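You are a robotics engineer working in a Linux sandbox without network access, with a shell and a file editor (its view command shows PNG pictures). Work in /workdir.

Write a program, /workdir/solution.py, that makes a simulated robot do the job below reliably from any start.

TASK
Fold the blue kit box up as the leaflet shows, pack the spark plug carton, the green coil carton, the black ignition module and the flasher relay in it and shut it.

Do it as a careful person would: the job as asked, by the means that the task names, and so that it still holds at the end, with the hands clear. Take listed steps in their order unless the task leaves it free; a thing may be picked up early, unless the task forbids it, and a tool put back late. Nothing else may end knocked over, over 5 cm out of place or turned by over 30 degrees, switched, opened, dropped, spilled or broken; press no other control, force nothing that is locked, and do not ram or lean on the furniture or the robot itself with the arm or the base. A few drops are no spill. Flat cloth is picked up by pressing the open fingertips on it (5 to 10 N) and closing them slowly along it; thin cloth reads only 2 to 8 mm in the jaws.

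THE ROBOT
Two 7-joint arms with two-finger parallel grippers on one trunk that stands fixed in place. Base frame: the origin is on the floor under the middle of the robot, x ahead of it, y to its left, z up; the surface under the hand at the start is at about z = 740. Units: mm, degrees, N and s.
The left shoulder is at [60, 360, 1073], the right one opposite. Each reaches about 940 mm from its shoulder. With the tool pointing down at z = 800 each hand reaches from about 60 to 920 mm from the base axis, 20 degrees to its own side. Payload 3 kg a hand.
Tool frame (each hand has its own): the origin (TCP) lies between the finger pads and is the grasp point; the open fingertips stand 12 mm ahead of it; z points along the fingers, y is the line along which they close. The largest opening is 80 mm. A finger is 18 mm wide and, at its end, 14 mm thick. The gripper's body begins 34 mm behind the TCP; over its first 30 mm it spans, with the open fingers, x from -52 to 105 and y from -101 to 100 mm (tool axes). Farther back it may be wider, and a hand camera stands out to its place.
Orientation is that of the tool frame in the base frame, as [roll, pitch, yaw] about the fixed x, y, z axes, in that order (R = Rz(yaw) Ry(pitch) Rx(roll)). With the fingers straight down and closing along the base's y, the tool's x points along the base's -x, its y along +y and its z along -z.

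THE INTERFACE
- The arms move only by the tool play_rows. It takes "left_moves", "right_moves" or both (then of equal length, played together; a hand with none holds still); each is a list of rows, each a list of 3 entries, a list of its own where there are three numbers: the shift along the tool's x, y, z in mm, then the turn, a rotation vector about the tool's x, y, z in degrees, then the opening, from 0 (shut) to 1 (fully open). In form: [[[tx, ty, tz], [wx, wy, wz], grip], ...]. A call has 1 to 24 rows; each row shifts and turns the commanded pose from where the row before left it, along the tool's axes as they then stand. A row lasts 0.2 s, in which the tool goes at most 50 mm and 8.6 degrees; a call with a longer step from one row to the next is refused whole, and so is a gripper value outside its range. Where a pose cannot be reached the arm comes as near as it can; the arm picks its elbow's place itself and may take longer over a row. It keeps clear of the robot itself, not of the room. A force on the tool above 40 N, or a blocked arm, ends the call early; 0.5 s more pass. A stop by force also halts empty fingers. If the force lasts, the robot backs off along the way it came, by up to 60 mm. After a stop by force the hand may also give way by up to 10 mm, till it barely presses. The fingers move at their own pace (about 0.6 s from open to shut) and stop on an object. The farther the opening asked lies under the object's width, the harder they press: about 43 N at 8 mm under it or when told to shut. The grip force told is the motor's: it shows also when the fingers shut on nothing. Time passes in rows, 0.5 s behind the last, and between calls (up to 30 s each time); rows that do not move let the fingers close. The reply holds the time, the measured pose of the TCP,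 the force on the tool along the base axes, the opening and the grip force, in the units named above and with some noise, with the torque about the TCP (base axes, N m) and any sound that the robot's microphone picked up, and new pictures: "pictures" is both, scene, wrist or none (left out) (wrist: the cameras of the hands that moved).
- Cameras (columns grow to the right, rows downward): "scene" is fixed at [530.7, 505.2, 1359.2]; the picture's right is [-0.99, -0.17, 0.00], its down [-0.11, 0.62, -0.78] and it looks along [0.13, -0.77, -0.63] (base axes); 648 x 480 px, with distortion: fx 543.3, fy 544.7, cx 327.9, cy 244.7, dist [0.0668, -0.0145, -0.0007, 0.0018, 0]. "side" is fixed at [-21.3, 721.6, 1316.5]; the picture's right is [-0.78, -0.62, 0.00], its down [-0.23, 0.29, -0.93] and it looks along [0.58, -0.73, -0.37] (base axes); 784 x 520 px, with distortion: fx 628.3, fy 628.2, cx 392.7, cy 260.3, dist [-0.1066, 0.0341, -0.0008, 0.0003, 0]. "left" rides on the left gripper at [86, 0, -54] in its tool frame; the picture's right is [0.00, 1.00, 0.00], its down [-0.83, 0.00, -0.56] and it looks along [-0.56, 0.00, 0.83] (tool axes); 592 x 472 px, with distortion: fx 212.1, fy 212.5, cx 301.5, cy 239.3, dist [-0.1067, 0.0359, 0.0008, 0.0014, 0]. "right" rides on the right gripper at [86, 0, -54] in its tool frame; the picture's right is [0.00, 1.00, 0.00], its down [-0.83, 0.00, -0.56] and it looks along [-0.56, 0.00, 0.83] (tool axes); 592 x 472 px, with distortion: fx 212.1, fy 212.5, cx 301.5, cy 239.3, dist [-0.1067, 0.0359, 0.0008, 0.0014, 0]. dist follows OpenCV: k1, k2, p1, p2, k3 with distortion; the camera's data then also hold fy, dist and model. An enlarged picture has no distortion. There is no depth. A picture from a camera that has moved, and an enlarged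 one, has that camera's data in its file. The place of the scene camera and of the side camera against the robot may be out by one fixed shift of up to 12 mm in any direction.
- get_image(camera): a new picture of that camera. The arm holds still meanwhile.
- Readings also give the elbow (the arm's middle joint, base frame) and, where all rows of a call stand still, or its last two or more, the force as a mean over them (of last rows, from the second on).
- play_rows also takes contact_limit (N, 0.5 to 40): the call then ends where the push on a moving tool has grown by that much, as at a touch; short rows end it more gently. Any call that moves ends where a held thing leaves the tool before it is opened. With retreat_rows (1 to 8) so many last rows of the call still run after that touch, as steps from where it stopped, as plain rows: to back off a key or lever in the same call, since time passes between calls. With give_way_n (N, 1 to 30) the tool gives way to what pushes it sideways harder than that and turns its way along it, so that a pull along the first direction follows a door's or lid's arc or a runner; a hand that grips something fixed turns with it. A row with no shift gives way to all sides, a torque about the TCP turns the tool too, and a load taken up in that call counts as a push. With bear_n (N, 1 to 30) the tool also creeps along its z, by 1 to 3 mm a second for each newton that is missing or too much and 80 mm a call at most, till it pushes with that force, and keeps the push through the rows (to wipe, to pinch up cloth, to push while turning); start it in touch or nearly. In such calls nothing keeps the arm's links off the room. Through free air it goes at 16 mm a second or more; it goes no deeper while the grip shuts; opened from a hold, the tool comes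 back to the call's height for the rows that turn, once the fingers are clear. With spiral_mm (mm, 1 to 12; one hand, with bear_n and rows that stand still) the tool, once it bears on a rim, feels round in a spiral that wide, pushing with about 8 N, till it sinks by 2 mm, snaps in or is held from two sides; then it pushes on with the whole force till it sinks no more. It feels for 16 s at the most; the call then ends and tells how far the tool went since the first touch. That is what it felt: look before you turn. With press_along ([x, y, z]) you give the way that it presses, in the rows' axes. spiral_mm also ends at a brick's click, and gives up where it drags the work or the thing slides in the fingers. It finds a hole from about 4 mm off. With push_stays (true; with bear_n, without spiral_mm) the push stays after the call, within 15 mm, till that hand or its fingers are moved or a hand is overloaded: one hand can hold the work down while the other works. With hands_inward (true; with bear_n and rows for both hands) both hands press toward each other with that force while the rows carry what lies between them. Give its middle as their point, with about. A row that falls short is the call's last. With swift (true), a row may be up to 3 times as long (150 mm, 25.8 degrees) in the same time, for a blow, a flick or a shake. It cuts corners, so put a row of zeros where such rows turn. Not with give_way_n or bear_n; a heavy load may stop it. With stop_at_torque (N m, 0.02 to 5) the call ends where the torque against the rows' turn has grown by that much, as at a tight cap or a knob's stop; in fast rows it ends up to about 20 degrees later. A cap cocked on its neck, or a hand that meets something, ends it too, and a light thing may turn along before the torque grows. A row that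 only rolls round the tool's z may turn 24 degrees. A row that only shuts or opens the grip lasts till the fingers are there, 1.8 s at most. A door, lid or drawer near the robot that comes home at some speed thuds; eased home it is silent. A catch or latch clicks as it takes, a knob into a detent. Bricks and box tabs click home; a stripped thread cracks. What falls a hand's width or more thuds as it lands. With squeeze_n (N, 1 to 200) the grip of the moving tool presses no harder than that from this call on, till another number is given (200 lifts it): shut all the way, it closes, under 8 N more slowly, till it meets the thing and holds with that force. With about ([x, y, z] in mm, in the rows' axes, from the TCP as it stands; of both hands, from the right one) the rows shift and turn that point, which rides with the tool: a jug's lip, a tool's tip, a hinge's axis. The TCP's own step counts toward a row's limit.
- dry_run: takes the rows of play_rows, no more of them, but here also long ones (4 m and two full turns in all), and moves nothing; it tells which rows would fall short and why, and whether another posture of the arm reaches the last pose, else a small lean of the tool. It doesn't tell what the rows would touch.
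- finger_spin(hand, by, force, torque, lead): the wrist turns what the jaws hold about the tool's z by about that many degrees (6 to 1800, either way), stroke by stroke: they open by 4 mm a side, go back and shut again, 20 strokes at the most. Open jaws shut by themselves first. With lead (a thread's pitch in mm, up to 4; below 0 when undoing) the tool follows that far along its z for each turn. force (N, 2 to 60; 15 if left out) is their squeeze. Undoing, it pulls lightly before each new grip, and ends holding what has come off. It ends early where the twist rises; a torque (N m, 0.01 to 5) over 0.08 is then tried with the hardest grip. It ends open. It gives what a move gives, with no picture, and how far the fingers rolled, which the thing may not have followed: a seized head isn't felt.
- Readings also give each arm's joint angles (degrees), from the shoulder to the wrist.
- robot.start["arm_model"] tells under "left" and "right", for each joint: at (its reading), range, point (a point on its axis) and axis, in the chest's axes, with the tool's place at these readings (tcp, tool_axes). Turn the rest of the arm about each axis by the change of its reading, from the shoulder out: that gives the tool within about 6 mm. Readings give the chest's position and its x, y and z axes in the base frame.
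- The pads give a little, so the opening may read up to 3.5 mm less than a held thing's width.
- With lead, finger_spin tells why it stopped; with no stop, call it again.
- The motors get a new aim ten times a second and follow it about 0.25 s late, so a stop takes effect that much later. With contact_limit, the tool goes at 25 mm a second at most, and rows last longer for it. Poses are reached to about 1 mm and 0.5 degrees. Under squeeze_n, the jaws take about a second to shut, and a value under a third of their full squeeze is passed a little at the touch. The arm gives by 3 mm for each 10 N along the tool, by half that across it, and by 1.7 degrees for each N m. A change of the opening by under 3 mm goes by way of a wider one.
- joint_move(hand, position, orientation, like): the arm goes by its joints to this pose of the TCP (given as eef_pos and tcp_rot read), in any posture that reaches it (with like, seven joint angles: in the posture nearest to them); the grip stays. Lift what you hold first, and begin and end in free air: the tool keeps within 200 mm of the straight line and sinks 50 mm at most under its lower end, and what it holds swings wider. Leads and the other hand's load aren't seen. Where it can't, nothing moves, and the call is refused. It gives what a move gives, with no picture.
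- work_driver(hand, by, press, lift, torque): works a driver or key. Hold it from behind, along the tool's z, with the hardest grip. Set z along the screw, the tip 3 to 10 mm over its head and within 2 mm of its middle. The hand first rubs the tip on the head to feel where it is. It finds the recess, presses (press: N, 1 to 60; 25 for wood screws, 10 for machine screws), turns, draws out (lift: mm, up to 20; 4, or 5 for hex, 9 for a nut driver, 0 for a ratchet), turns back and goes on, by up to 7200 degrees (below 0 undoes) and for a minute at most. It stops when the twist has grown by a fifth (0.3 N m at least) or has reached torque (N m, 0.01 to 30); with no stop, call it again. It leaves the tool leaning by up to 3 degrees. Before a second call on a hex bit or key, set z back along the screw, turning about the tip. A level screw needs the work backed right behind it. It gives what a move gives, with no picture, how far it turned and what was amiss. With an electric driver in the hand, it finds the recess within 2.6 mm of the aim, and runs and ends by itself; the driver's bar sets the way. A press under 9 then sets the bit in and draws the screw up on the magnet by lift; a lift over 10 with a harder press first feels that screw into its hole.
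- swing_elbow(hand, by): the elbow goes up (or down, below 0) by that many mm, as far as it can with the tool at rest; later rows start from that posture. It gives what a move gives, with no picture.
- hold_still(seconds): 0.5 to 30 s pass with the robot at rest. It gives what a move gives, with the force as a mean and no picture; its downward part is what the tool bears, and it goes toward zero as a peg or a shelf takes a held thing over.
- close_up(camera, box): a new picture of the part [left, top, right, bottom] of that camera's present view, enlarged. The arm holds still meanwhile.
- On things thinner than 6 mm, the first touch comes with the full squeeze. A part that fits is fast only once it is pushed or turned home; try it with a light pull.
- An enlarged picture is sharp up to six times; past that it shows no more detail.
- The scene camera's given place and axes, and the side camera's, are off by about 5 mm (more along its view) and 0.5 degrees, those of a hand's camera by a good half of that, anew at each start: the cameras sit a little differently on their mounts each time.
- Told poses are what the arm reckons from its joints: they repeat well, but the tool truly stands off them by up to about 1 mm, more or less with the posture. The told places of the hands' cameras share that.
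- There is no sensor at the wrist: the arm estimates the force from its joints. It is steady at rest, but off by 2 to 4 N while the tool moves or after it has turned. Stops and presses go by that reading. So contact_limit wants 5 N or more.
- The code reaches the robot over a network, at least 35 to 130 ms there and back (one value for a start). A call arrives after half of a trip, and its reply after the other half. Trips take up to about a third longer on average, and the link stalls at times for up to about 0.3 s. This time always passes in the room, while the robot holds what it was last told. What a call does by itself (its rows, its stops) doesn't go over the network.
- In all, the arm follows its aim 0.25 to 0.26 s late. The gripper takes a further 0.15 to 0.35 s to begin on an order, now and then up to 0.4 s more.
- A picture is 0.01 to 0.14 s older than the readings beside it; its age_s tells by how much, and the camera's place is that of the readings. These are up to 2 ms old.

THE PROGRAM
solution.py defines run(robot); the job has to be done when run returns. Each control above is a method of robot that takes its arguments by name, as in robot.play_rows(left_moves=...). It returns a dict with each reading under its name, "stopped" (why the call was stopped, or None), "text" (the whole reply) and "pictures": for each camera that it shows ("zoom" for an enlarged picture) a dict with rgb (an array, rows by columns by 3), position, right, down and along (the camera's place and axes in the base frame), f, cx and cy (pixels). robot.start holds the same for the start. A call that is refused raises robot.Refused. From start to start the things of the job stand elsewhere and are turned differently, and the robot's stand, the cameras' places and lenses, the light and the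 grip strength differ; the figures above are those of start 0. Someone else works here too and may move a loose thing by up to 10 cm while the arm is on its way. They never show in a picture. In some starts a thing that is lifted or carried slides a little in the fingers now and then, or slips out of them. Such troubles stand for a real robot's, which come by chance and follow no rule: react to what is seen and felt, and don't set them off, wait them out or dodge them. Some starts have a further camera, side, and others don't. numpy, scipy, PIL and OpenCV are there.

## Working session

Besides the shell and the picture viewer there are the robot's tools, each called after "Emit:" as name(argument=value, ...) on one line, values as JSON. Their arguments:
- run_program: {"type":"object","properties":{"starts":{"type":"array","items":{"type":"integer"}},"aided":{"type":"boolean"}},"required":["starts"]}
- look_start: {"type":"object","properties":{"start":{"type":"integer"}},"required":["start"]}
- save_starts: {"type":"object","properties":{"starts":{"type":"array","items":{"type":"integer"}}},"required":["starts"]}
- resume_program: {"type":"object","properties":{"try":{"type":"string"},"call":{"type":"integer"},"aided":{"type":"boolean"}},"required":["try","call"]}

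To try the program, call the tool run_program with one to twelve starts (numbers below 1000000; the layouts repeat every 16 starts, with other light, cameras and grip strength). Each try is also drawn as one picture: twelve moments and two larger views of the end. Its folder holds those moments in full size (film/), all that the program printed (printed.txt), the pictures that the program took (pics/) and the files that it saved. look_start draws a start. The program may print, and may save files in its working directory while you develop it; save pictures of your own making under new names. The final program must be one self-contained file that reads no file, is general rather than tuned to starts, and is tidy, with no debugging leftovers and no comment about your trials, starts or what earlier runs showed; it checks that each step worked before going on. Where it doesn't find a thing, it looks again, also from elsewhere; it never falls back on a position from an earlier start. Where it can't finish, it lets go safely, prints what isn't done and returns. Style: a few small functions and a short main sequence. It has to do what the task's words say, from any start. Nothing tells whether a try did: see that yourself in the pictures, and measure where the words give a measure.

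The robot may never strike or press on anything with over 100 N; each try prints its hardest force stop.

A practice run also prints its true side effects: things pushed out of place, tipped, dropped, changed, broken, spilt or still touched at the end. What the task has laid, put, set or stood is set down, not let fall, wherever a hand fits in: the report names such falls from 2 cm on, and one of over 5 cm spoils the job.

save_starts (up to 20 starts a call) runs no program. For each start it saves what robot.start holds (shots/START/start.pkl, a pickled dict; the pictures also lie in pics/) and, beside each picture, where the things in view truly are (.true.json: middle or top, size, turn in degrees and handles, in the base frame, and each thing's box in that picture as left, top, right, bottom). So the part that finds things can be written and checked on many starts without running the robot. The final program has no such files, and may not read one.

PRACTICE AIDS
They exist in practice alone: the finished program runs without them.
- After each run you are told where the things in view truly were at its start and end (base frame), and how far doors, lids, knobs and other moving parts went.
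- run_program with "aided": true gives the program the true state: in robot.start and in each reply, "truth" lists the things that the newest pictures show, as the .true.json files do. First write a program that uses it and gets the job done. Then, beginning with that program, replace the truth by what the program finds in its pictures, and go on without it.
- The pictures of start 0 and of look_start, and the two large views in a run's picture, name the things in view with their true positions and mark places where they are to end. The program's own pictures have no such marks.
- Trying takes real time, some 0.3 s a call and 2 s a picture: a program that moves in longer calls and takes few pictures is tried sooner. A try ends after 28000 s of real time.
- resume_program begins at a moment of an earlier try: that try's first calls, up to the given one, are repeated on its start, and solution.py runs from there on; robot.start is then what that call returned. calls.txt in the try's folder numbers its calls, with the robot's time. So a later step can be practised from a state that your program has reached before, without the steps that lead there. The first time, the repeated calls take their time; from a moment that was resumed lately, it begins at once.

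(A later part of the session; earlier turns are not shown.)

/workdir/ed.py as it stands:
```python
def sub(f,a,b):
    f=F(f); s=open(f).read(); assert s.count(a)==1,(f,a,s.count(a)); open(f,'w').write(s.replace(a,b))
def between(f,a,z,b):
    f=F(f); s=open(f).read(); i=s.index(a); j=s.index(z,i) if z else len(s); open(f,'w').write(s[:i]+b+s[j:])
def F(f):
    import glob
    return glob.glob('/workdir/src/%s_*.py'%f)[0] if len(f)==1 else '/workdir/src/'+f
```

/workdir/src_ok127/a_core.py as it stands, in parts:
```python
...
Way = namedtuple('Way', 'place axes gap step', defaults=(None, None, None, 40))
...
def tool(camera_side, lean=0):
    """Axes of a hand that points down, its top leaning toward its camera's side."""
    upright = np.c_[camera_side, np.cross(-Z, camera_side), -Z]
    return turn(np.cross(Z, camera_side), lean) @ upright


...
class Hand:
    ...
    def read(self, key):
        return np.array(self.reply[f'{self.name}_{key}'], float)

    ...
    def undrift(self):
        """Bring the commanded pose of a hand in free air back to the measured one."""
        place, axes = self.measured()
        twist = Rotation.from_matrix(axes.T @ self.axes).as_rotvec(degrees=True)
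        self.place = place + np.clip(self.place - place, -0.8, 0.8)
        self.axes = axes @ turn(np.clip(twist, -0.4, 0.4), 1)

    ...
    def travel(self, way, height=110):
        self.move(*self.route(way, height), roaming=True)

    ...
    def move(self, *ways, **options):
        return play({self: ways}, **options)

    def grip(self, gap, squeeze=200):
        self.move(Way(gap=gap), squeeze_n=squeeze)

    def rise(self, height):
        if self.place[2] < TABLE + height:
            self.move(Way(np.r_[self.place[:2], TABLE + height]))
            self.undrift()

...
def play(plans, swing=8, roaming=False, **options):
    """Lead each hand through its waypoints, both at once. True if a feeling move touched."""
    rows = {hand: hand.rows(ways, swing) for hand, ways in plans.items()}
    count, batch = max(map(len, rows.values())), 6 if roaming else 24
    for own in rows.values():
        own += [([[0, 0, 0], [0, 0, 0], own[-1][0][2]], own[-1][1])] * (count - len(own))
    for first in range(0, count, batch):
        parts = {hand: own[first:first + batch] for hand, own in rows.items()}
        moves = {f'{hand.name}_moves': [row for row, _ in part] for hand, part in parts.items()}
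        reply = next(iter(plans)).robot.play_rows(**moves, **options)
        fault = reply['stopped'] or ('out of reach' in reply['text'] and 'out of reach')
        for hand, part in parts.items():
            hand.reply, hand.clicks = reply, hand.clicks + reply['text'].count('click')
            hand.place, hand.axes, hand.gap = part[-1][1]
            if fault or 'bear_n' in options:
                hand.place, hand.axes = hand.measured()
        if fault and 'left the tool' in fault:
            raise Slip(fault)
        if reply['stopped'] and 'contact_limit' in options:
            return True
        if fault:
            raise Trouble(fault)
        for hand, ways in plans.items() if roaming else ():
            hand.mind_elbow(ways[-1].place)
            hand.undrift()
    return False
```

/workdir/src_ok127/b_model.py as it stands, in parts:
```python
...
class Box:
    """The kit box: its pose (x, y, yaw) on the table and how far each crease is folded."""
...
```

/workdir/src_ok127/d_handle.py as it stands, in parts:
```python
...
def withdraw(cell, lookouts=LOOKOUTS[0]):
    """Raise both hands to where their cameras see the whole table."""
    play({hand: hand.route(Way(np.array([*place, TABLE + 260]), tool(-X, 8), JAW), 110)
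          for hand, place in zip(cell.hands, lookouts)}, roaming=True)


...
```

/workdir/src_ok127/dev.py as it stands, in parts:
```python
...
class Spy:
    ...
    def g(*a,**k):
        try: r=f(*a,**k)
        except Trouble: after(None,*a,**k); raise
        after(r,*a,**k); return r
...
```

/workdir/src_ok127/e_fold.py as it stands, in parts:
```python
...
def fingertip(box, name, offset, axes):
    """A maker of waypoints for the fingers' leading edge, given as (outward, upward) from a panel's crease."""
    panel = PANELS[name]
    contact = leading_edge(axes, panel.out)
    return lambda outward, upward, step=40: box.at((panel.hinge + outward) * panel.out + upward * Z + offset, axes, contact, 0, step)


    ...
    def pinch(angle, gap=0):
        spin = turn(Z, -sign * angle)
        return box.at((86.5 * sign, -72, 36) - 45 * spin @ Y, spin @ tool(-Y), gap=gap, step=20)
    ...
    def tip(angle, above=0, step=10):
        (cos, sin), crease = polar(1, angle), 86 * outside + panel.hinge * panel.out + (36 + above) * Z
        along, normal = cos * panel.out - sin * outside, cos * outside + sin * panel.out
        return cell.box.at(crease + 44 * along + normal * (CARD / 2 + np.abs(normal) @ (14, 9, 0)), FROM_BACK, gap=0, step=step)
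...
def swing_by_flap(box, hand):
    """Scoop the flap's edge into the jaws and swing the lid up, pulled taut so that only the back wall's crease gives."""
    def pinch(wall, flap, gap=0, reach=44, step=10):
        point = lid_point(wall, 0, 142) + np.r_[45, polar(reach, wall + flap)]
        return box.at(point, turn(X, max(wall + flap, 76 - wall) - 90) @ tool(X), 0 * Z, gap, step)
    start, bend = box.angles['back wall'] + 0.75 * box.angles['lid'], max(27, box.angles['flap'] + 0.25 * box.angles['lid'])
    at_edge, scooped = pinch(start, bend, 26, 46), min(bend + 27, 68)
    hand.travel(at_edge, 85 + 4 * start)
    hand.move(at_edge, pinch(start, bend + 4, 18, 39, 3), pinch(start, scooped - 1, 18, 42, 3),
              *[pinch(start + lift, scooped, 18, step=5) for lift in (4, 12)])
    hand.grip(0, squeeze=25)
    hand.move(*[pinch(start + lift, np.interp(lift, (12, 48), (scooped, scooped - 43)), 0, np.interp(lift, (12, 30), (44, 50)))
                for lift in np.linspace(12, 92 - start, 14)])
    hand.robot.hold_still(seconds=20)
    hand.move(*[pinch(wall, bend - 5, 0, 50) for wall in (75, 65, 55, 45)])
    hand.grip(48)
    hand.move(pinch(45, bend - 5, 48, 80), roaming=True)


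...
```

Emit:
run_program(starts=[208,209,211,212,213,214], aided=true)

```text
start 208: the program ran to its end; ended at 1423 s after 882 calls; force stops 0; side effects: none; picture: runs/127_start208/film.png
truly, at the start (base frame, mm): blue kit box middle [702.0, -192.0, 741.0], turned 160.0 degrees; spark plug carton middle [597.0, -518.0, 753.0], turned 42.0 degrees; blue kit box inside top [702.0, -193.0, 742.0], turned 160.0 degrees; green coil carton middle [797.0, -541.0, 762.0], turned -87.0 degrees; black ignition module middle [570.0, 108.0, 751.0], turned 87.0 degrees; flasher relay middle [805.0, 75.0, 760.0], turned -27.0 degrees; blue kit box right lid wing middle [536.0, -346.0, 741.0], turned to 0.0 degrees (shut 90.0, open 0.0); blue kit box lid flap middle [602.0, -465.0, 741.0], turned to -0.0 degrees (shut 90.0, open 0.0); blue kit box lid middle [634.0, -378.0, 741.0], turned to -0.0 degrees (shut 90.0, open 0.0); blue kit box right back ear middle [563.0, -248.0, 741.0], turned to 0.0 degrees (shut 90.0, open 0.0); blue kit box back wall middle [667.0, -287.0, 741.0], turned to -0.0 degrees (shut 90.0, open 0.0); blue kit box left lid wing middle [729.0, -416.0, 741.0], turned to 0.0 degrees (shut 90.0, open 0.0); blue kit box right front ear middle [632.0, -58.0, 741.0], turned to -0.0 degrees (shut 90.0, open 0.0); blue kit box left back ear middle [773.0, -324.0, 741.0], turned to 0.0 degrees (shut 90.0, open 0.0); blue kit box right side middle [597.0, -154.0, 741.0], turned to -0.0 degrees (shut 90.0, open 0.0); blue kit box inner wall middle [756.0, -45.0, 741.0], turned to -0.0 degrees (shut 90.0, open 0.0)
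truly, at the end (base frame, mm): blue kit box middle [600.0, -112.0, 741.0], turned 179.0 degrees; spark plug carton middle [641.0, -113.0, 754.0], turned 89.0 degrees; blue kit box inside top [600.0, -113.0, 742.0], turned 179.0 degrees; green coil carton middle [593.0, -151.0, 764.0], turned -90.0 degrees; black ignition module middle [588.0, -85.0, 753.0], turned 89.0 degrees; flasher relay middle [551.0, -126.0, 762.0], turned 39.0 degrees; blue kit box wall top middle [602.0, -39.0, 793.0], turned to 89.1 degrees (shut 90.0, open 0.0); blue kit box back wall middle [599.0, -187.0, 767.0], turned to 87.8 degrees (shut 90.0, open 0.0); blue kit box front wall middle [602.0, -37.0, 767.0], turned to 89.5 degrees (shut 90.0, open 0.0); blue kit box right back ear middle [540.0, -183.0, 767.0], turned to 89.6 degrees (shut 90.0, open 0.0); blue kit box right front ear middle [545.0, -38.0, 767.0], turned to 89.6 degrees (shut 90.0, open 0.0); blue kit box inner wall middle [602.0, -42.0, 767.0], turned to 90.1 degrees (shut 90.0, open 0.0); blue kit box lid flap middle [601.0, -45.0, 771.0], turned to 87.6 degrees (shut 90.0, open 0.0); blue kit box left back ear middle [657.0, -185.0, 767.0], turned to 89.6 degrees (shut 90.0, open 0.0); folded blue t-shirt middle [647.0, 451.0, 769.0], turned -89.0 degrees; blue kit box left front ear middle [659.0, -40.0, 767.0], turned to 89.6 degrees (shut 90.0, open 0.0)
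truly, parts that move: blue kit box right lid wing turns from 90 (shut) to 0 (open) degrees: 0 at the start, 0 to 151.4 on the way, 90.2 at the end; blue kit box lid flap turns from 90 (shut) to 0 (open) degrees: -0 at the start, -0.1 to 105.5 on the way, 87.6 at the end; blue kit box lid turns from 90 (shut) to 0 (open) degrees: -0 at the start, -1.2 to 92.2 on the way, 92.2 at the end; blue kit box right back ear turns from 90 (shut) to 0 (open) degrees: 0 at the start, -45.6 to 153.3 on the way, 89.6 at the end; blue kit box back wall turns from 90 (shut) to 0 (open) degrees: -0 at the start, -0.5 to 90.5 on the way, 87.8 at the end; blue kit box left lid wing turns from 90 (shut) to 0 (open) degrees: 0 at the start, 0 to 153.7 on the way, 91.1 at the end; blue kit box right front ear turns from 90 (shut) to 0 (open) degrees: -0 at the start, -45.7 to 154.4 on the way, 89.6 at the end; blue kit box left back ear turns from 90 (shut) to 0 (open) degrees: 0 at the start, -34.5 to 152.2 on the way, 89.6 at the end

start 209: the program ran to its end; ended at 1436 s after 899 calls; force stops 1, the hardest at 40 N; side effects: none; picture: runs/127_start209/film.png
truly, at the start (base frame, mm): blue kit box middle [649.0, -156.0, 741.0], turned -179.0 degrees; spark plug carton middle [729.0, -533.0, 752.0], turned 65.0 degrees; blue kit box inside top [649.0, -157.0, 742.0], turned -179.0 degrees; green coil carton middle [733.0, -635.0, 762.0], turned -160.0 degrees; black ignition module middle [587.0, 85.0, 751.0], turned 155.0 degrees; flasher relay middle [665.0, 97.0, 760.0], turned -6.0 degrees; blue kit box right lid wing middle [549.0, -359.0, 741.0], turned to 0.0 degrees (shut 90.0, open 0.0); blue kit box right front ear middle [535.0, -56.0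, 741.0], turned to -0.0 degrees (shut 90.0, open 0.0); blue kit box right back ear middle [539.0, -258.0, 741.0], turned to 0.0 degrees (shut 90.0, open 0.0); blue kit box lid middle [652.0, -354.0, 741.0], turned to 0.0 degrees (shut 90.0, open 0.0); blue kit box lid flap middle [653.0, -446.0, 741.0], turned to 0.0 degrees (shut 90.0, open 0.0); blue kit box inner wall middle [646.0, 1.0, 741.0], turned to -0.0 degrees (shut 90.0, open 0.0); blue kit box right side middle [536.0, -158.0, 741.0], turned to -0.0 degrees (shut 90.0, open 0.0); blue kit box back wall middle [650.0, -257.0, 741.0], turned to -0.0 degrees (shut 90.0, open 0.0); blue kit box wall top middle [646.0, -27.0, 741.0], turned to -0.0 degrees (shut 90.0, open 0.0); blue kit box front wall middle [647.0, -55.0, 741.0], turned to -0.0 degrees (shut 90.0, open 0.0)
truly, at the end (base frame, mm): blue kit box middle [601.0, -117.0, 741.0], turned 180.0 degrees; spark plug carton middle [639.0, -120.0, 754.0], turned 90.0 degrees; blue kit box inside top [601.0, -118.0, 742.0], turned 180.0 degrees; green coil carton middle [592.0, -158.0, 764.0], turned -90.0 degrees; black ignition module middle [586.0, -91.0, 753.0], turned 90.0 degrees; flasher relay middle [542.0, -120.0, 762.0], turned 56.0 degrees; blue kit box wall top middle [602.0, -45.0, 793.0], turned to 90.0 degrees (shut 90.0, open 0.0); blue kit box back wall middle [601.0, -193.0, 767.0], turned to 87.7 degrees (shut 90.0, open 0.0); blue kit box right back ear middle [543.0, -189.0, 767.0], turned to 89.5 degrees (shut 90.0, open 0.0); blue kit box front wall middle [602.0, -42.0, 767.0], turned to 89.5 degrees (shut 90.0, open 0.0); blue kit box left back ear middle [659.0, -190.0, 766.0], turned to 89.5 degrees (shut 90.0, open 0.0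); blue kit box right front ear middle [545.0, -44.0, 767.0], turned to 89.6 degrees (shut 90.0, open 0.0); blue kit box inner wall middle [602.0, -47.0, 767.0], turned to 89.2 degrees (shut 90.0, open 0.0); blue kit box lid flap middle [602.0, -51.0, 769.0], turned to 86.9 degrees (shut 90.0, open 0.0); folded blue t-shirt middle [647.0, 451.0, 769.0], turned -89.0 degrees; blue kit box left front ear middle [658.0, -45.0, 766.0], turned to 89.6 degrees (shut 90.0, open 0.0)
truly, parts that move: blue kit box right lid wing turns from 90 (shut) to 0 (open) degrees: 0 at the start, 0 to 153.8 on the way, 91.5 at the end; blue kit box right front ear turns from 90 (shut) to 0 (open) degrees: -0 at the start, -51.1 to 154.6 on the way, 89.6 at the end; blue kit box right back ear turns from 90 (shut) to 0 (open) degrees: 0 at the start, -51.1 to 152.8 on the way, 89.5 at the end; blue kit box lid turns from 90 (shut) to 0 (open) degrees: 0 at the start, -1.4 to 92.9 on the way, 92.9 at the end; blue kit box lid flap turns from 90 (shut) to 0 (open) degrees: 0 at the start, 0 to 104.2 on the way, 86.9 at the end; blue kit box inner wall turns from 90 (shut) to 0 (open) degrees: -0 at the start, -0.6 to 103.1 on the way, 89.2 at the end; blue kit box right side turns from 90 (shut) to 0 (open) degrees: -0 at the start, -0 to 155.2 on the way, 89.5 at the end; blue kit box back wall turns from 90 (shut) to 0 (open) degrees: -0 at the start, -0.4 to 90.5 on the way, 87.7 at the end

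start 211: the program ran to its end; ended at 1560 s after 969 calls; force stops 0; side effects: none; picture: runs/127_start211/film.png
truly, at the start (base frame, mm): blue kit box middle [689.0, -125.0, 741.0], turned 161.0 degrees; spark plug carton middle [728.0, -516.0, 752.0], turned -90.0 degrees; blue kit box inside top [688.0, -126.0, 742.0], turned 161.0 degrees; green coil carton middle [733.0, -618.0, 762.0], turned 147.0 degrees; black ignition module middle [548.0, 129.0, 751.0], turned 132.0 degrees; flasher relay middle [689.0, 127.0, 760.0], turned -75.0 degrees; blue kit box right front ear middle [617.0, 8.0, 741.0], turned to -0.0 degrees (shut 90.0, open 0.0); blue kit box right side middle [583.0, -88.0, 741.0], turned to -0.0 degrees (shut 90.0, open 0.0); blue kit box lid flap middle [592.0, -399.0, 741.0], turned to 0.0 degrees (shut 90.0, open 0.0); blue kit box right lid wing middle [525.0, -281.0, 741.0], turned to 0.0 degrees (shut 90.0, open 0.0); blue kit box lid middle [623.0, -312.0, 741.0], turned to 0.0 degrees (shut 90.0, open 0.0); blue kit box right back ear middle [550.0, -182.0, 741.0], turned to 0.0 degrees (shut 90.0, open 0.0); blue kit box front wall middle [722.0, -30.0, 741.0], turned to -0.0 degrees (shut 90.0, open 0.0); blue kit box wall top middle [732.0, -4.0, 741.0], turned to -0.0 degrees (shut 90.0, open 0.0); blue kit box inner wall middle [741.0, 23.0, 741.0], turned to -0.0 degrees (shut 90.0, open 0.0); blue kit box left lid wing middle [718.0, -349.0, 741.0], turned to 0.0 degrees (shut 90.0, open 0.0)
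truly, at the end (base frame, mm): blue kit box middle [598.0, -121.0, 741.0], turned -180.0 degrees; spark plug carton middle [637.0, -122.0, 754.0], turned -90.0 degrees; blue kit box inside top [598.0, -123.0, 742.0], turned -180.0 degrees; green coil carton middle [590.0, -161.0, 764.0], turned -180.0 degrees; black ignition module middle [583.0, -97.0, 753.0], turned 91.0 degrees; flasher relay middle [540.0, -125.0, 762.0], turned -45.0 degrees; blue kit box back wall middle [599.0, -197.0, 767.0], turned to 87.9 degrees (shut 90.0, open 0.0); blue kit box wall top middle [597.0, -49.0, 793.0], turned to 88.8 degrees (shut 90.0, open 0.0); blue kit box right back ear middle [540.0, -194.0, 767.0], turned to 89.5 degrees (shut 90.0, open 0.0); blue kit box left back ear middle [657.0, -193.0, 767.0], turned to 89.5 degrees (shut 90.0, open 0.0); blue kit box front wall middle [597.0, -47.0, 767.0], turned to 89.5 degrees (shut 90.0, open 0.0); folded blue t-shirt middle [647.0, 451.0, 769.0], turned -89.0 degrees; blue kit box inner wall middle [597.0, -52.0, 767.0], turned to 90.4 degrees (shut 90.0, open 0.0); blue kit box lid flap middle [598.0, -55.0, 771.0], turned to 87.6 degrees (shut 90.0, open 0.0); blue kit box right front ear middle [540.0, -50.0, 767.0], turned to 89.6 degrees (shut 90.0, open 0.0); blue kit box left front ear middle [655.0, -49.0, 767.0], turned to 89.6 degrees (shut 90.0, open 0.0)
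truly, parts that move: blue kit box right front ear turns from 90 (shut) to 0 (open) degrees: -0 at the start, -38.5 to 154 on the way, 89.6 at the end; blue kit box right side turns from 90 (shut) to 0 (open) degrees: -0 at the start, -0 to 152.2 on the way, 89.2 at the end; blue kit box lid flap turns from 90 (shut) to 0 (open) degrees: 0 at the start, 0 to 107.7 on the way, 87.6 at the end; blue kit box right lid wing turns from 90 (shut) to 0 (open) degrees: 0 at the start, 0 to 151.7 on the way, 90.5 at the end; blue kit box lid turns from 90 (shut) to 0 (open) degrees: 0 at the start, -2.2 to 92.3 on the way, 92.3 at the end; blue kit box right back ear turns from 90 (shut) to 0 (open) degrees: 0 at the start, -38.4 to 153.8 on the way, 89.5 at the end; blue kit box front wall turns from 90 (shut) to 0 (open) degrees: -0 at the start, -0 to 90.5 on the way, 89.5 at the end; blue kit box wall top turns from 90 (shut) to 0 (open) degrees: -0 at the start, -0.4 to 102.1 on the way, 88.8 at the end

start 212: the program ran to its end; ended at 1368 s after 835 calls; force stops 0; side effects: none; picture: runs/127_start212/film.png
truly, at the start (base frame, mm): blue kit box middle [691.0, -102.0, 741.0], turned 164.0 degrees; spark plug carton middle [805.0, -496.0, 752.0], turned -141.0 degrees; blue kit box inside top [691.0, -103.0, 742.0], turned 164.0 degrees; green coil carton middle [646.0, -485.0, 762.0], turned 96.0 degrees; black ignition module middle [762.0, 197.0, 751.0], turned 96.0 degrees; flasher relay middle [600.0, 161.0, 760.0], turned -24.0 degrees; blue kit box right lid wing middle [537.0, -267.0, 741.0], turned to 0.0 degrees (shut 90.0, open 0.0); blue kit box right front ear middle [612.0, 26.0, 741.0], turned to -0.0 degrees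 (shut 90.0, open 0.0); blue kit box right back ear middle [556.0, -167.0, 741.0], turned to 0.0 degrees (shut 90.0, open 0.0); blue kit box lid flap middle [611.0, -381.0, 741.0], turned to 0.0 degrees (shut 90.0, open 0.0); blue kit box right side middle [584.0, -71.0, 741.0], turned to -0.0 degrees (shut 90.0, open 0.0); blue kit box lid middle [637.0, -292.0, 741.0], turned to 0.0 degrees (shut 90.0, open 0.0); blue kit box wall top middle [727.0, 22.0, 741.0], turned to -0.0 degrees (shut 90.0, open 0.0); blue kit box inner wall middle [735.0, 49.0, 741.0], turned to -0.0 degrees (shut 90.0, open 0.0); blue kit box front wall middle [719.0, -5.0, 741.0], turned to -0.0 degrees (shut 90.0, open 0.0); blue kit box back wall middle [664.0, -199.0, 741.0], turned to -0.0 degrees (shut 90.0, open 0.0)
truly, at the end (base frame, mm): blue kit box middle [598.0, -114.0, 741.0], turned 180.0 degrees; spark plug carton middle [637.0, -115.0, 754.0], turned -91.0 degrees; blue kit box inside top [598.0, -116.0, 742.0], turned 180.0 degrees; green coil carton middle [589.0, -154.0, 764.0], turned 91.0 degrees; black ignition module middle [584.0, -88.0, 753.0], turned 90.0 degrees; flasher relay middle [540.0, -115.0, 762.0], turned 42.0 degrees; blue kit box wall top middle [598.0, -42.0, 793.0], turned to 90.9 degrees (shut 90.0, open 0.0); blue kit box back wall middle [598.0, -190.0, 767.0], turned to 87.7 degrees (shut 90.0, open 0.0); blue kit box right back ear middle [539.0, -187.0, 767.0], turned to 89.5 degrees (shut 90.0, open 0.0); blue kit box front wall middle [598.0, -40.0, 767.0], turned to 89.5 degrees (shut 90.0, open 0.0); blue kit box left back ear middle [656.0, -187.0, 767.0], turned to 89.5 degrees (shut 90.0, open 0.0); blue kit box inner wall middle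 [598.0, -45.0, 767.0], turned to 88.3 degrees (shut 90.0, open 0.0); blue kit box right front ear middle [541.0, -42.0, 767.0], turned to 89.6 degrees (shut 90.0, open 0.0); blue kit box lid flap middle [598.0, -48.0, 770.0], turned to 87.0 degrees (shut 90.0, open 0.0); blue kit box left front ear middle [655.0, -42.0, 767.0], turned to 89.6 degrees (shut 90.0, open 0.0); blue kit box lid middle [598.0, -120.0, 792.0], turned to 92.8 degrees (shut 90.0, open 0.0)
truly, parts that move: blue kit box right lid wing turns from 90 (shut) to 0 (open) degrees: 0 at the start, 0 to 152.3 on the way, 90.7 at the end; blue kit box right front ear turns from 90 (shut) to 0 (open) degrees: -0 at the start, -42.3 to 153.8 on the way, 89.6 at the end; blue kit box right back ear turns from 90 (shut) to 0 (open) degrees: 0 at the start, -42.2 to 152.4 on the way, 89.5 at the end; blue kit box lid flap turns from 90 (shut) to 0 (open) degrees: 0 at the start, 0 to 104.9 on the way, 87 at the end; blue kit box right side turns from 90 (shut) to 0 (open) degrees: -0 at the start, -0 to 152.9 on the way, 89.3 at the end; blue kit box lid turns from 90 (shut) to 0 (open) degrees: 0 at the start, -1.2 to 92.8 on the way, 92.8 at the end; blue kit box wall top turns from 90 (shut) to 0 (open) degrees: -0 at the start, -0.4 to 102.1 on the way, 90.9 at the end; blue kit box inner wall turns from 90 (shut) to 0 (open) degrees: -0 at the start, -0 to 100.3 on the way, 88.3 at the end

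start 213: the program ran to its end; ended at 1404 s after 904 calls; force stops 0; side effects: none; picture: runs/127_start213/film.png
truly, at the start (base frame, mm): blue kit box middle [658.0, -137.0, 741.0], turned 171.0 degrees; spark plug carton middle [604.0, -473.0, 753.0], turned -158.0 degrees; blue kit box inside top [658.0, -138.0, 742.0], turned 171.0 degrees; green coil carton middle [771.0, -486.0, 762.0], turned -46.0 degrees; black ignition module middle [628.0, 179.0, 751.0], turned 121.0 degrees; flasher relay middle [573.0, 81.0, 760.0], turned -32.0 degrees; blue kit box right front ear middle [563.0, -19.0, 741.0], turned to -0.0 degrees (shut 90.0, open 0.0); blue kit box right lid wing middle [525.0, -320.0, 741.0], turned to 0.0 degrees (shut 90.0, open 0.0); blue kit box right side middle [547.0, -119.0, 741.0], turned to -0.0 degrees (shut 90.0, open 0.0); blue kit box lid flap middle [613.0, -424.0, 741.0], turned to -0.0 degrees (shut 90.0, open 0.0); blue kit box inner wall middle [682.0, 18.0, 741.0], turned to -0.0 degrees (shut 90.0, open 0.0); blue kit box wall top middle [678.0, -9.0, 741.0], turned to -0.0 degrees (shut 90.0, open 0.0); blue kit box front wall middle [673.0, -37.0, 741.0], turned to -0.0 degrees (shut 90.0, open 0.0); blue kit box lid middle [627.0, -332.0, 741.0], turned to -0.0 degrees (shut 90.0, open 0.0); blue kit box right back ear middle [532.0, -218.0, 741.0], turned to 0.0 degrees (shut 90.0, open 0.0); blue kit box back wall middle [642.0, -236.0, 741.0], turned to -0.0 degrees (shut 90.0, open 0.0)
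truly, at the end (base frame, mm): blue kit box middle [596.0, -114.0, 741.0], turned 179.0 degrees; spark plug carton middle [635.0, -116.0, 754.0], turned -92.0 degrees; blue kit box inside top [596.0, -115.0, 742.0], turned 179.0 degrees; green coil carton middle [588.0, -155.0, 764.0], turned -92.0 degrees; black ignition module middle [581.0, -88.0, 753.0], turned 87.0 degrees; flasher relay middle [543.0, -133.0, 762.0], turned 28.0 degrees; blue kit box wall top middle [598.0, -41.0, 793.0], turned to 90.8 degrees (shut 90.0, open 0.0); blue kit box back wall middle [594.0, -190.0, 767.0], turned to 87.7 degrees (shut 90.0, open 0.0); blue kit box front wall middle [598.0, -39.0, 767.0], turned to 89.5 degrees (shut 90.0, open 0.0); blue kit box right back ear middle [536.0, -185.0, 767.0], turned to 89.5 degrees (shut 90.0, open 0.0); blue kit box left back ear middle [653.0, -188.0, 767.0], turned to 89.5 degrees (shut 90.0, open 0.0); blue kit box right front ear middle [541.0, -40.0, 767.0], turned to 89.6 degrees (shut 90.0, open 0.0); blue kit box inner wall middle [597.0, -44.0, 767.0], turned to 88.5 degrees (shut 90.0, open 0.0); blue kit box lid flap middle [597.0, -48.0, 769.0], turned to 87.0 degrees (shut 90.0, open 0.0); blue kit box left front ear middle [655.0, -43.0, 767.0], turned to 89.6 degrees (shut 90.0, open 0.0); blue kit box lid middle [596.0, -120.0, 792.0], turned to 92.9 degrees (shut 90.0, open 0.0)
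truly, parts that move: blue kit box right front ear turns from 90 (shut) to 0 (open) degrees: -0 at the start, -36.5 to 153.6 on the way, 89.6 at the end; blue kit box right lid wing turns from 90 (shut) to 0 (open) degrees: 0 at the start, 0 to 151.5 on the way, 90.1 at the end; blue kit box right side turns from 90 (shut) to 0 (open) degrees: -0 at the start, -0.1 to 151.8 on the way, 89.3 at the end; blue kit box lid flap turns from 90 (shut) to 0 (open) degrees: -0 at the start, -0 to 103 on the way, 87 at the end; blue kit box inner wall turns from 90 (shut) to 0 (open) degrees: -0 at the start, -0 to 109 on the way, 88.5 at the end; blue kit box wall top turns from 90 (shut) to 0 (open) degrees: -0 at the start, -0.4 to 102.1 on the way, 90.8 at the end; blue kit box front wall turns from 90 (shut) to 0 (open) degrees: -0 at the start, -0 to 90.5 on the way, 89.5 at the end; blue kit box lid turns from 90 (shut) to 0 (open) degrees: -0 at the start, -1.3 to 92.9 on the way, 92.9 at the end

start 214: the program ran to its end; ended at 1481 s after 898 calls; force stops 1, the hardest at 40 N; side effects: none; picture: runs/127_start214/film.png
truly, at the start (base frame, mm): blue kit box middle [661.0, -204.0, 741.0], turned 157.0 degrees; spark plug carton middle [594.0, -546.0, 753.0], turned -117.0 degrees; blue kit box inside top [660.0, -205.0, 742.0], turned 157.0 degrees; green coil carton middle [710.0, -534.0, 762.0], turned -67.0 degrees; black ignition module middle [608.0, 148.0, 751.0], turned -167.0 degrees; flasher relay middle [760.0, -6.0, 760.0], turned -57.0 degrees; blue kit box right lid wing middle [487.0, -348.0, 741.0], turned to 0.0 degrees (shut 90.0, open 0.0); blue kit box right front ear middle [599.0, -67.0, 741.0], turned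 to -0.0 degrees (shut 90.0, open 0.0); blue kit box right back ear middle [519.0, -251.0, 741.0], turned to 0.0 degrees (shut 90.0, open 0.0); blue kit box lid middle [582.0, -385.0, 741.0], turned to -0.0 degrees (shut 90.0, open 0.0); blue kit box lid flap middle [545.0, -471.0, 741.0], turned to -0.0 degrees (shut 90.0, open 0.0); blue kit box right side middle [558.0, -160.0, 741.0], turned to -0.0 degrees (shut 90.0, open 0.0); blue kit box back wall middle [621.0, -296.0, 741.0], turned to 0.0 degrees (shut 90.0, open 0.0); blue kit box inner wall middle [723.0, -60.0, 741.0], turned to -0.0 degrees (shut 90.0, open 0.0); blue kit box wall top middle [712.0, -86.0, 741.0], turned to -0.0 degrees (shut 90.0, open 0.0); blue kit box front wall middle [701.0, -112.0, 741.0], turned to -0.0 degrees (shut 90.0, open 0.0)
truly, at the end (base frame, mm): blue kit box middle [596.0, -119.0, 741.0], turned 177.0 degrees; spark plug carton middle [639.0, -122.0, 754.0], turned -93.0 degrees; blue kit box inside top [596.0, -120.0, 742.0], turned 177.0 degrees; green coil carton middle [590.0, -158.0, 764.0], turned -94.0 degrees; black ignition module middle [589.0, -91.0, 753.0], turned 87.0 degrees; flasher relay middle [547.0, -136.0, 762.0], turned 1.0 degrees; blue kit box wall top middle [600.0, -46.0, 793.0], turned to 90.5 degrees (shut 90.0, open 0.0); blue kit box back wall middle [591.0, -194.0, 767.0], turned to 87.7 degrees (shut 90.0, open 0.0); blue kit box left back ear middle [650.0, -194.0, 767.0], turned to 89.5 degrees (shut 90.0, open 0.0); blue kit box right back ear middle [533.0, -188.0, 767.0], turned to 89.5 degrees (shut 90.0, open 0.0); blue kit box front wall middle [600.0, -44.0, 767.0], turned to 89.5 degrees (shut 90.0, open 0.0); blue kit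 box right front ear middle [543.0, -43.0, 767.0], turned to 89.6 degrees (shut 90.0, open 0.0); blue kit box lid flap middle [599.0, -53.0, 771.0], turned to 87.5 degrees (shut 90.0, open 0.0); blue kit box inner wall middle [600.0, -49.0, 767.0], turned to 88.7 degrees (shut 90.0, open 0.0); folded blue t-shirt middle [647.0, 451.0, 769.0], turned -89.0 degrees; blue kit box left front ear middle [657.0, -50.0, 767.0], turned to 89.6 degrees (shut 90.0, open 0.0)
truly, parts that move: blue kit box right lid wing turns from 90 (shut) to 0 (open) degrees: 0 at the start, -0.3 to 145.8 on the way, 88 at the end; blue kit box right front ear turns from 90 (shut) to 0 (open) degrees: -0 at the start, -40.9 to 154.9 on the way, 89.6 at the end; blue kit box right back ear turns from 90 (shut) to 0 (open) degrees: 0 at the start, -40.9 to 151.9 on the way, 89.5 at the end; blue kit box lid turns from 90 (shut) to 0 (open) degrees: -0 at the start, -1.3 to 92.3 on the way, 92.3 at the end; blue kit box lid flap turns from 90 (shut) to 0 (open) degrees: -0 at the start, -0.1 to 105.2 on the way, 87.5 at the end; blue kit box right side turns from 90 (shut) to 0 (open) degrees: -0 at the start, -0 to 152.8 on the way, 89.2 at the end; blue kit box back wall turns from 90 (shut) to 0 (open) degrees: 0 at the start, -1.4 to 90.5 on the way, 87.7 at the end; blue kit box inner wall turns from 90 (shut) to 0 (open) degrees: -0 at the start, -0 to 111 on the way, 88.7 at the end
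```

```bash
cd /workdir; ./ls_ 127; F='s/ (FW|WT|IW|NS|NFE|FS|FFE|NBE|FBE|NWG|FWG)=[0-9\/]*//g'; for d in runs/127*; do grep -A1 upright $d/log.txt | grep -v '^--' | sed -E "$F" | sed -E 's/([0-9]\.[0-9])[0-9]+/\1/g' | cut -c1-130; done
```

```text
== 127_start208 0:#0 1:#109 2:#181 3:#251 4:#310 5:#409 6:#453 7:#522 8:#608 9:#645 10:#810 END #865 t=1400 real 1564 clicks 2 picks 7
    CLOSE #827 303 knob/hand door -19
BW=89 lid=92/92 flap=61/88 NWG=92/90 FWG=92 
== 127_start209 0:#0 1:#106 2:#181 3:#235 4:#293 5:#408 6:#451 7:#547 8:#630 9:#667 10:#826 END #882 t=1414 real 1574 clicks 2 picks 8
  TROUBLE #482  right hand):  40 N ; the commanded pose is now the m [fold_back_wall, fold_until, lift_flap, prise]
BW=89 lid=95/93 flap=63/87 NWG=93/92 FWG=93 
== 127_start211 0:#0 1:#97 2:#170 3:#242 4:#299 5:#441 6:#484 7:#553 8:#639 9:#672 10:#890 END #952 t=1536 real 1715 clicks 2 picks 9
  TROUBLE #356  left hand): the held thing left the tool[fold_front, rise, move, play]
  TROUBLE #800  left hand): the held thing left the tool[pack, relocate, g, put]
BW=87 lid=93/92 flap=62/88 NWG=92/90 FWG=92 
== 127_start212 0:#0 1:#101 2:#175 3:#243 4:#299 5:#389 6:#433 7:#502 8:#590 9:#627 10:#760 END #818 t=1346 real 1449 clicks 2 picks 6
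BW=87 lid=94/93 flap=63/87 NWG=92/91 FWG=92 
== 127_start213 0:#0 1:#143 2:#216 3:#285 4:#342 5:#432 6:#478 7:#547 8:#633 9:#670 10:#829 END #886 t=1381 real 1497 clicks 2 picks 9
  TROUBLE #732  right hand): the held thing left the tool[pack, relocate, g, put]
    CLOSE #848 303 knob/hand door 2
BW=87 lid=94/93 flap=63/87 NWG=92/90 FWG=93 
== 127_start214 0:#0 1:#132 2:#204 3:#298 4:#353 5:#440 6:#484 7:#554 8:#644 9:#682 10:#813 END #880 t=1457 real 1639 clicks 2 picks 7
  TROUBLE #266  right hand):  40 N [fold_sides, fold_side, fold_until, fold_up]
BW=87 lid=93/92 flap=63/88 NWG=89/88 FWG=92 
  upright #510 [598.0, -115.0, 744.0] [None, 9.0, 8.9] reach 46.3 F [-1.4 -2.7  3.1] w 1.3
  #522 t=841 box r [ 599.3 -114.7  178.7] err [ 0.3  1.3 -0.3] BW=37 flap=16/21
  upright #638 [601.0, -116.0, 744.0] [None, 7.4, 22.5] reach 42.2 F [-2.7 -1.4  3.3] w 1.5
  #645 t=1082 box r [ 601.7 -114.7  179.1] err [0.7 1.3 0.1] BW=38 flap=43/44
  upright #536 [601.0, -119.0, 745.0] [None, 9.6, 8.7] reach 43.3 F [-0.1 -1.3 -1. ] w 1.6
  #547 t=866 box r [ 600.8 -116.8  179.7] err [-0.2  2.2  0.7] BW=38 flap=13/23
  upright #660 [601.0, -119.0, 744.0] [None, 7.8, 23.2] reach 44.1 F [ 0.7 -1.2  0.5] w 1.6
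  #667 t=1104 box r [ 601.  -116.6  180.2] err [-1.   2.4  0.2] BW=38 flap=43/44
  upright #542 [597.0, -119.0, 747.0] [None, 9.1, 6.7] reach 39.0 F [ 2.6 -1.8 -0.7] w 1.8
  #553 t=899 box r [ 597.1 -118.2  180.5] err [ 0.1  1.8 -0.5] BW=41 flap=10/22
  upright #665 [597.0, -125.0, 749.0] [None, 7.5, 19.5] reach 34.5 F [ 2.2 -1.8 -1.3] w 1.8
  #672 t=1140 box r [ 598.4 -121.7  180.8] err [ 0.4  3.3 -0.2] BW=40 flap=36/42
  upright #491 [594.0, -114.0, 744.0] [None, 9.0, 9.0] reach 45.9 F [3.4 0.9 3.2] w 1.2
  #502 t=814 box r [ 594.2 -114.7  179.7] err [ 0.2 -0.7 -0.3] BW=37 flap=19/22
  upright #620 [596.0, -117.0, 746.0] [None, 7.3, 21.7] reach 40.5 F [5.1 2.  4.2] w 1.6
  #627 t=1061 box r [ 595.9 -116.   179.8] err [-1.1  1.   0.8] BW=39 flap=41/43
  upright #536 [594.0, -116.0, 744.0] [None, 9.0, 8.5] reach 44.7 F [-5.9  0.3  0.9] w 1.5
  #547 t=834 box r [ 593.6 -116.7  178.6] err [-1.4  0.3 -0.4] BW=38 flap=19/22
  upright #663 [596.0, -118.0, 746.0] [None, 7.5, 21.8] reach 41.4 F [-6.2  0.2  0.7] w 1.5
  #670 t=1072 box r [ 595.7 -116.3  178.6] err [-0.3  2.7  0.6] BW=40 flap=43/44
  upright #544 [595.0, -119.0, 744.0] [None, 8.9, 8.8] reach 45.7 F [-3.6  1.3  0.2] w 1.4
  #554 t=899 box r [ 598.9 -118.1  177.1] err [4.9 0.9 0.1] BW=37 flap=12/22
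  upright #675 [597.0, -122.0, 745.0] [None, 7.9, 22.1] reach 41.7 F [-5.4 -0.4  2.1] w 1.4
  #682 t=1149 box r [ 601.5 -120.9  177.3] err [4.5 1.1 0.3] BW=40 flap=42/44
```

```bash
cd /workdir; rm -rf src_ok127; cp -r src src_ok127; awk '$1>=818 && $1<=834' runs/127_start208/arms.txt | sed -E 's/^([0-9]+ [0-9]+) [a-z\/0-9]+ (door [-0-9]+ .) \[[^]]*\] \[[^]]*\] \[[^]]*\]/\1 \2/'; for d in runs/127* runs/122*; do awk '$5<40 {printf "%s:%s ",$1,$5}' $d/arms.txt; echo; done; grep -E '#48[0-3] ' runs/127_start209/log.txt | sed -E 's/\[.stopped[^]]*\]//' | cut -c1-170; grep -E '#26[4-7] ' runs/127_start214/log.txt | sed -E 's/\[.stopped[^]]*\]//' | cut -c1-170
```

```text
818 310 door 140 j [ 583 -420 1000] [ 146 -271 1376] [ 87  18 -95 133  28  44 -26]
819 311 door 140 j [ 583 -420 1000] [ 146 -271 1376] [ 87  18 -95 133  28  44 -26]
820 310 door 140 j [ 583 -420 1000] [ 146 -271 1376] [ 87  18 -95 133  28  44 -26]
821 302 door 140 p [ 583 -420 1000] [ 146 -271 1376] [ 87  18 -95 133  28  44 -26]
822 303 door 140 p [ 583 -420 1000] [ 146 -271 1376] [ 87  18 -95 133  28  44 -26]
824 269 door 140 p [ 582 -420 1000] [ 146 -271 1376] [ 87  18 -95 133  28  44 -26]
825 282 door 140 p [ 582 -419 1000] [ 145 -272 1376] [ 87  18 -95 133  28  44 -26]
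826 282 door 140 p [ 582 -419 1000] [ 145 -272 1376] [ 87  18 -95 133  28  44 -26]
827 303 door -19 p [ 586 -412  975] [ 138 -431 1382] [ 86 -10 -94 135   5  34 -50]
828 303 door 151 j [ 586 -412  975] [ 169 -261 1364] [ 76  22 -87 132  50  49 -80]
829 334 door 115 p [ 590 -404  945] [ 211 -297 1354] [  49   21  -63  124   52   63 -127]
830 333 door 132 j [ 590 -404  945] [ 216 -279 1347] [  52   24  -68  124   55   65 -129]
831 332 door 128 p [ 591 -402  940] [ 226 -284 1344] [  49   25  -65  122   55   68 -136]
832 215 door 160 p [ 594 -283  915] [ 207 -252 1343] [  58   24  -60  126   61   59 -129]
833 95 door 205 p [ 595 -153  889] [ 202 -207 1324] [  65   29  -51  122   69   53 -121]
834 185 door 205 p [ 595 -153  889] [ 202 -207 1324] [  65   29  -51  122   69   53 -121]
210:24 827:-19 

200:21 

848:2 
234:21 540:19 548:17 838:31 




    #482 t=745 stopped in row 10 (right hand): the force on the t  r [ 569.8 -449.   755.1] F[ 0.8  0.9 -2. ] w5.7
  TROUBLE #482 stopped in row 10 (right hand): the force on the tool passed its limit at 40 N (the readings are from after the stop); the commanded pose is now the m [('f
  #264 t=356 box r [ 592.5 -111.5  179.4] err [ 1.5 -0.5 -0.6] NS=92/90 NFE=-19/-20 NBE=-20
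    #266 t=363 stopped in row 9 (right hand): the force on the to  r [ 751.1 -164.3  754.6] F[-2.5  0.   2.7] w13.9
  TROUBLE #266 stopped in row 9 (right hand): the force on the tool passed its limit at 40 N (the readings are from after the stop); the commanded pose is now the me [('f
```

```bash
cd /workdir && cat > e1.py <<'E'
from ed import *
sub('a','6 if roaming else 24','3 if roaming else 24')
sub('e','for lift in np.linspace(12, 92 - start, 14)])','for lift in np.linspace(12, 92 - start, 14)], roaming=True)')
sub('e','pinch(wall, bend - 5, 0, 50) for wall in (75, 65, 55, 45)])','pinch(wall, bend - 5, 0, 46) for wall in (75, 65, 55, 45)], roaming=True)')
E
python3 e1.py
cat > x3.py <<'E'
def exp(c):
    h=c.right; g=np.random.default_rng(0); withdraw(c); global print; pr=print; print=lambda *a:None
    for tag,name,axes,at in (('flap','flap',tool(X,20),(580,-120)),('side','far side',tool(Y,22),(470,-400)),('flat','flap',tool(X,4),(580,-120))):
        for z in (-1.5,-3):
            for gap,sq in ((0,200),(0,5),(3,200)):
                out=[]
                for k in range(10):
                    box=Box((*(at+g.uniform(-8,8,2)),180+g.uniform(-2,2))); t0=fingertip(box,name,0*X,axes); tip=lambda *a:t0(*a)._replace(gap=gap)
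                    if k==0: h.travel(tip(52,30),40); h.grip(20); h.grip(gap,sq)
                    h.move(tip(52,20)); h.undrift()
                    try: h.move(tip(51,4,8),tip(51,z,2),tip(39,z,2.5),Way()); out.append('%.0f'%np.linalg.norm(h.read('ft_force')))
                    except Trouble as e: out.append('X%.0f'%h.read('width'))
                    for _ in range(3):
                        try: h.rise(34); break
                        except Trouble: out.append('up')
                pr(tag,z,gap,sq,' '.join(out))
E
./mx x3.py
```

```text
(no output)
```

Emit:
run_program(starts=[210], aided=true)

```text
start 210: the program ran to its end; ended at 960 s after 616 calls; force stops 8, the hardest at 40 N; side effects: none; picture: runs/128_start210/film.png
truly, at the start (base frame, mm): blue kit box middle [708.0, -23.0, 741.0], turned -178.0 degrees; spark plug carton middle [529.0, -237.0, 752.0], turned -108.0 degrees; blue kit box inside top [708.0, -24.0, 742.0], turned -178.0 degrees; green coil carton middle [763.0, -467.0, 762.0], turned -178.0 degrees; black ignition module middle [833.0, 170.0, 751.0], turned 53.0 degrees; flasher relay middle [539.0, -114.0, 760.0], turned 10.0 degrees; blue kit box inner wall middle [703.0, 134.0, 741.0], turned to -0.0 degrees (shut 90.0, open 0.0); blue kit box wall top middle [704.0, 106.0, 741.0], turned to -0.0 degrees (shut 90.0, open 0.0); blue kit box right front ear middle [593.0, 75.0, 741.0], turned to -0.0 degrees (shut 90.0, open 0.0); blue kit box front wall middle [705.0, 78.0, 741.0], turned to -0.0 degrees (shut 90.0, open 0.0); blue kit box right lid wing middle [612.0, -227.0, 741.0], turned to 0.0 degrees (shut 90.0, open 0.0); blue kit box lid flap middle [717.0, -313.0, 741.0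], turned to 0.0 degrees (shut 90.0, open 0.0); blue kit box left front ear middle [816.0, 82.0, 741.0], turned to -0.0 degrees (shut 90.0, open 0.0); blue kit box right side middle [596.0, -26.0, 741.0], turned to -0.0 degrees (shut 90.0, open 0.0); blue kit box lid middle [714.0, -220.0, 741.0], turned to 0.0 degrees (shut 90.0, open 0.0); blue kit box right back ear middle [599.0, -126.0, 741.0], turned to 0.0 degrees (shut 90.0, open 0.0)
truly, at the end (base frame, mm): blue kit box middle [708.0, -23.0, 741.0], turned -178.0 degrees; spark plug carton middle [529.0, -237.0, 752.0], turned -108.0 degrees; blue kit box inside top [708.0, -24.0, 742.0], turned -178.0 degrees; green coil carton middle [763.0, -467.0, 762.0], turned -178.0 degrees; black ignition module middle [833.0, 170.0, 751.0], turned 53.0 degrees; flasher relay middle [539.0, -114.0, 760.0], turned 10.0 degrees; blue kit box lid flap middle [717.0, -313.0, 741.0], turned to 0.0 degrees (shut 90.0, open 0.0); blue kit box right lid wing middle [612.0, -227.0, 741.0], turned to 0.0 degrees (shut 90.0, open 0.0); blue kit box lid middle [714.0, -220.0, 741.0], turned to 0.0 degrees (shut 90.0, open 0.0); blue kit box right front ear middle [593.0, 75.0, 741.0], turned to -0.0 degrees (shut 90.0, open 0.0); blue kit box inner wall middle [703.0, 134.0, 741.0], turned to -0.0 degrees (shut 90.0, open 0.0); blue kit box wall top middle [704.0, 106.0, 741.0], turned to -0.0 degrees (shut 90.0, open 0.0); blue kit box front wall middle [705.0, 78.0, 741.0], turned to -0.0 degrees (shut 90.0, open 0.0); blue kit box left lid wing middle [817.0, -221.0, 741.0], turned to 0.0 degrees (shut 90.0, open 0.0); blue kit box right back ear middle [599.0, -126.0, 741.0], turned to 0.0 degrees (shut 90.0, open 0.0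); blue kit box right side middle [596.0, -26.0, 741.0], turned to -0.0 degrees (shut 90.0, open 0.0)
truly, parts that move: blue kit box inner wall turns from 90 (shut) to 0 (open) degrees: -0 at the start, -0 to -0 on the way, -0 at the end; blue kit box wall top turns from 90 (shut) to 0 (open) degrees: -0 at the start, -0 to -0 on the way, -0 at the end; blue kit box right front ear turns from 90 (shut) to 0 (open) degrees: -0 at the start, -0 to -0 on the way, -0 at the end; blue kit box front wall turns from 90 (shut) to 0 (open) degrees: -0 at the start, -0 to -0 on the way, -0 at the end; blue kit box right lid wing turns from 90 (shut) to 0 (open) degrees: 0 at the start, 0 to 0 on the way, 0 at the end; blue kit box lid flap turns from 90 (shut) to 0 (open) degrees: 0 at the start, 0 to 0 on the way, 0 at the end; blue kit box left front ear turns from 90 (shut) to 0 (open) degrees: -0 at the start, -0 to -0 on the way, -0 at the end; blue kit box right side turns from 90 (shut) to 0 (open) degrees: -0 at the start, -0 to -0 on the way, -0 at the end
```

```bash
cd /workdir && cat runs/128*/log.txt | cut -c1-200
```

```text
flap -1.5 0 200 2 4 4 4 2 5 3 5 3 1
flap -1.5 0 5 5 4 5 X0 X0 5 4 4 5 3
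flap -1.5 3 200 1 5 6 4 4 X2 4 4 X2 5
flap -3 0 200 10 7 6 6 6 7 6 6 7 7
flap -3 0 5 10 7 7 6 6 8 8 5 8 6
flap -3 3 200 7 7 6 6 6 6 6 7 6 7
side -1.5 0 200 5 7 6 7 7 6 7 7 8 7
side -1.5 0 5 6 6 5 6 7 7 6 8 7 6
side -1.5 3 200 7 6 6 6 6 6 6 6 8 7
side -3 0 200 9 8 8 8 6 6 9 7 9 8
side -3 0 5 X12 9 7 8 8 6 7 9 8 9
side -3 3 200 8 6 10 8 9 10 7 9 7 9
flat -1.5 0 200 6 4 3 5 4 5 3 X12 6 4
flat -1.5 0 5 5 4 5 3 5 4 4 3 3 4
flat -1.5 3 200 2 4 2 3 3 3 4 4 3 4
flat -3 0 200 6 6 7 7 6 9 9 8 6 8
flat -3 0 5 6 6 6 6 X0 X0 10 9 6 6
flat -3 3 200 5 6 7 7 7 8 7 6 6 6
```

```bash
cd /workdir && python3 fake.py && ./mk 0 99 "" 4 && diff -r src src_ok127
```

```text
642 [ 590. -110.  180.] []
diff -r src/a_core.py src_ok127/a_core.py
183c183
<     count, batch = max(map(len, rows.values())), 3 if roaming else 24
---
>     count, batch = max(map(len, rows.values())), 6 if roaming else 24
diff -r src/e_fold.py src_ok127/e_fold.py
228c228
<                 for lift in np.linspace(12, 92 - start, 14)], roaming=True)
---
>                 for lift in np.linspace(12, 92 - start, 14)])
230c230
<     hand.move(*[pinch(wall, bend - 5, 0, 46) for wall in (75, 65, 55, 45)], roaming=True)
---
>     hand.move(*[pinch(wall, bend - 5, 0, 50) for wall in (75, 65, 55, 45)])
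```

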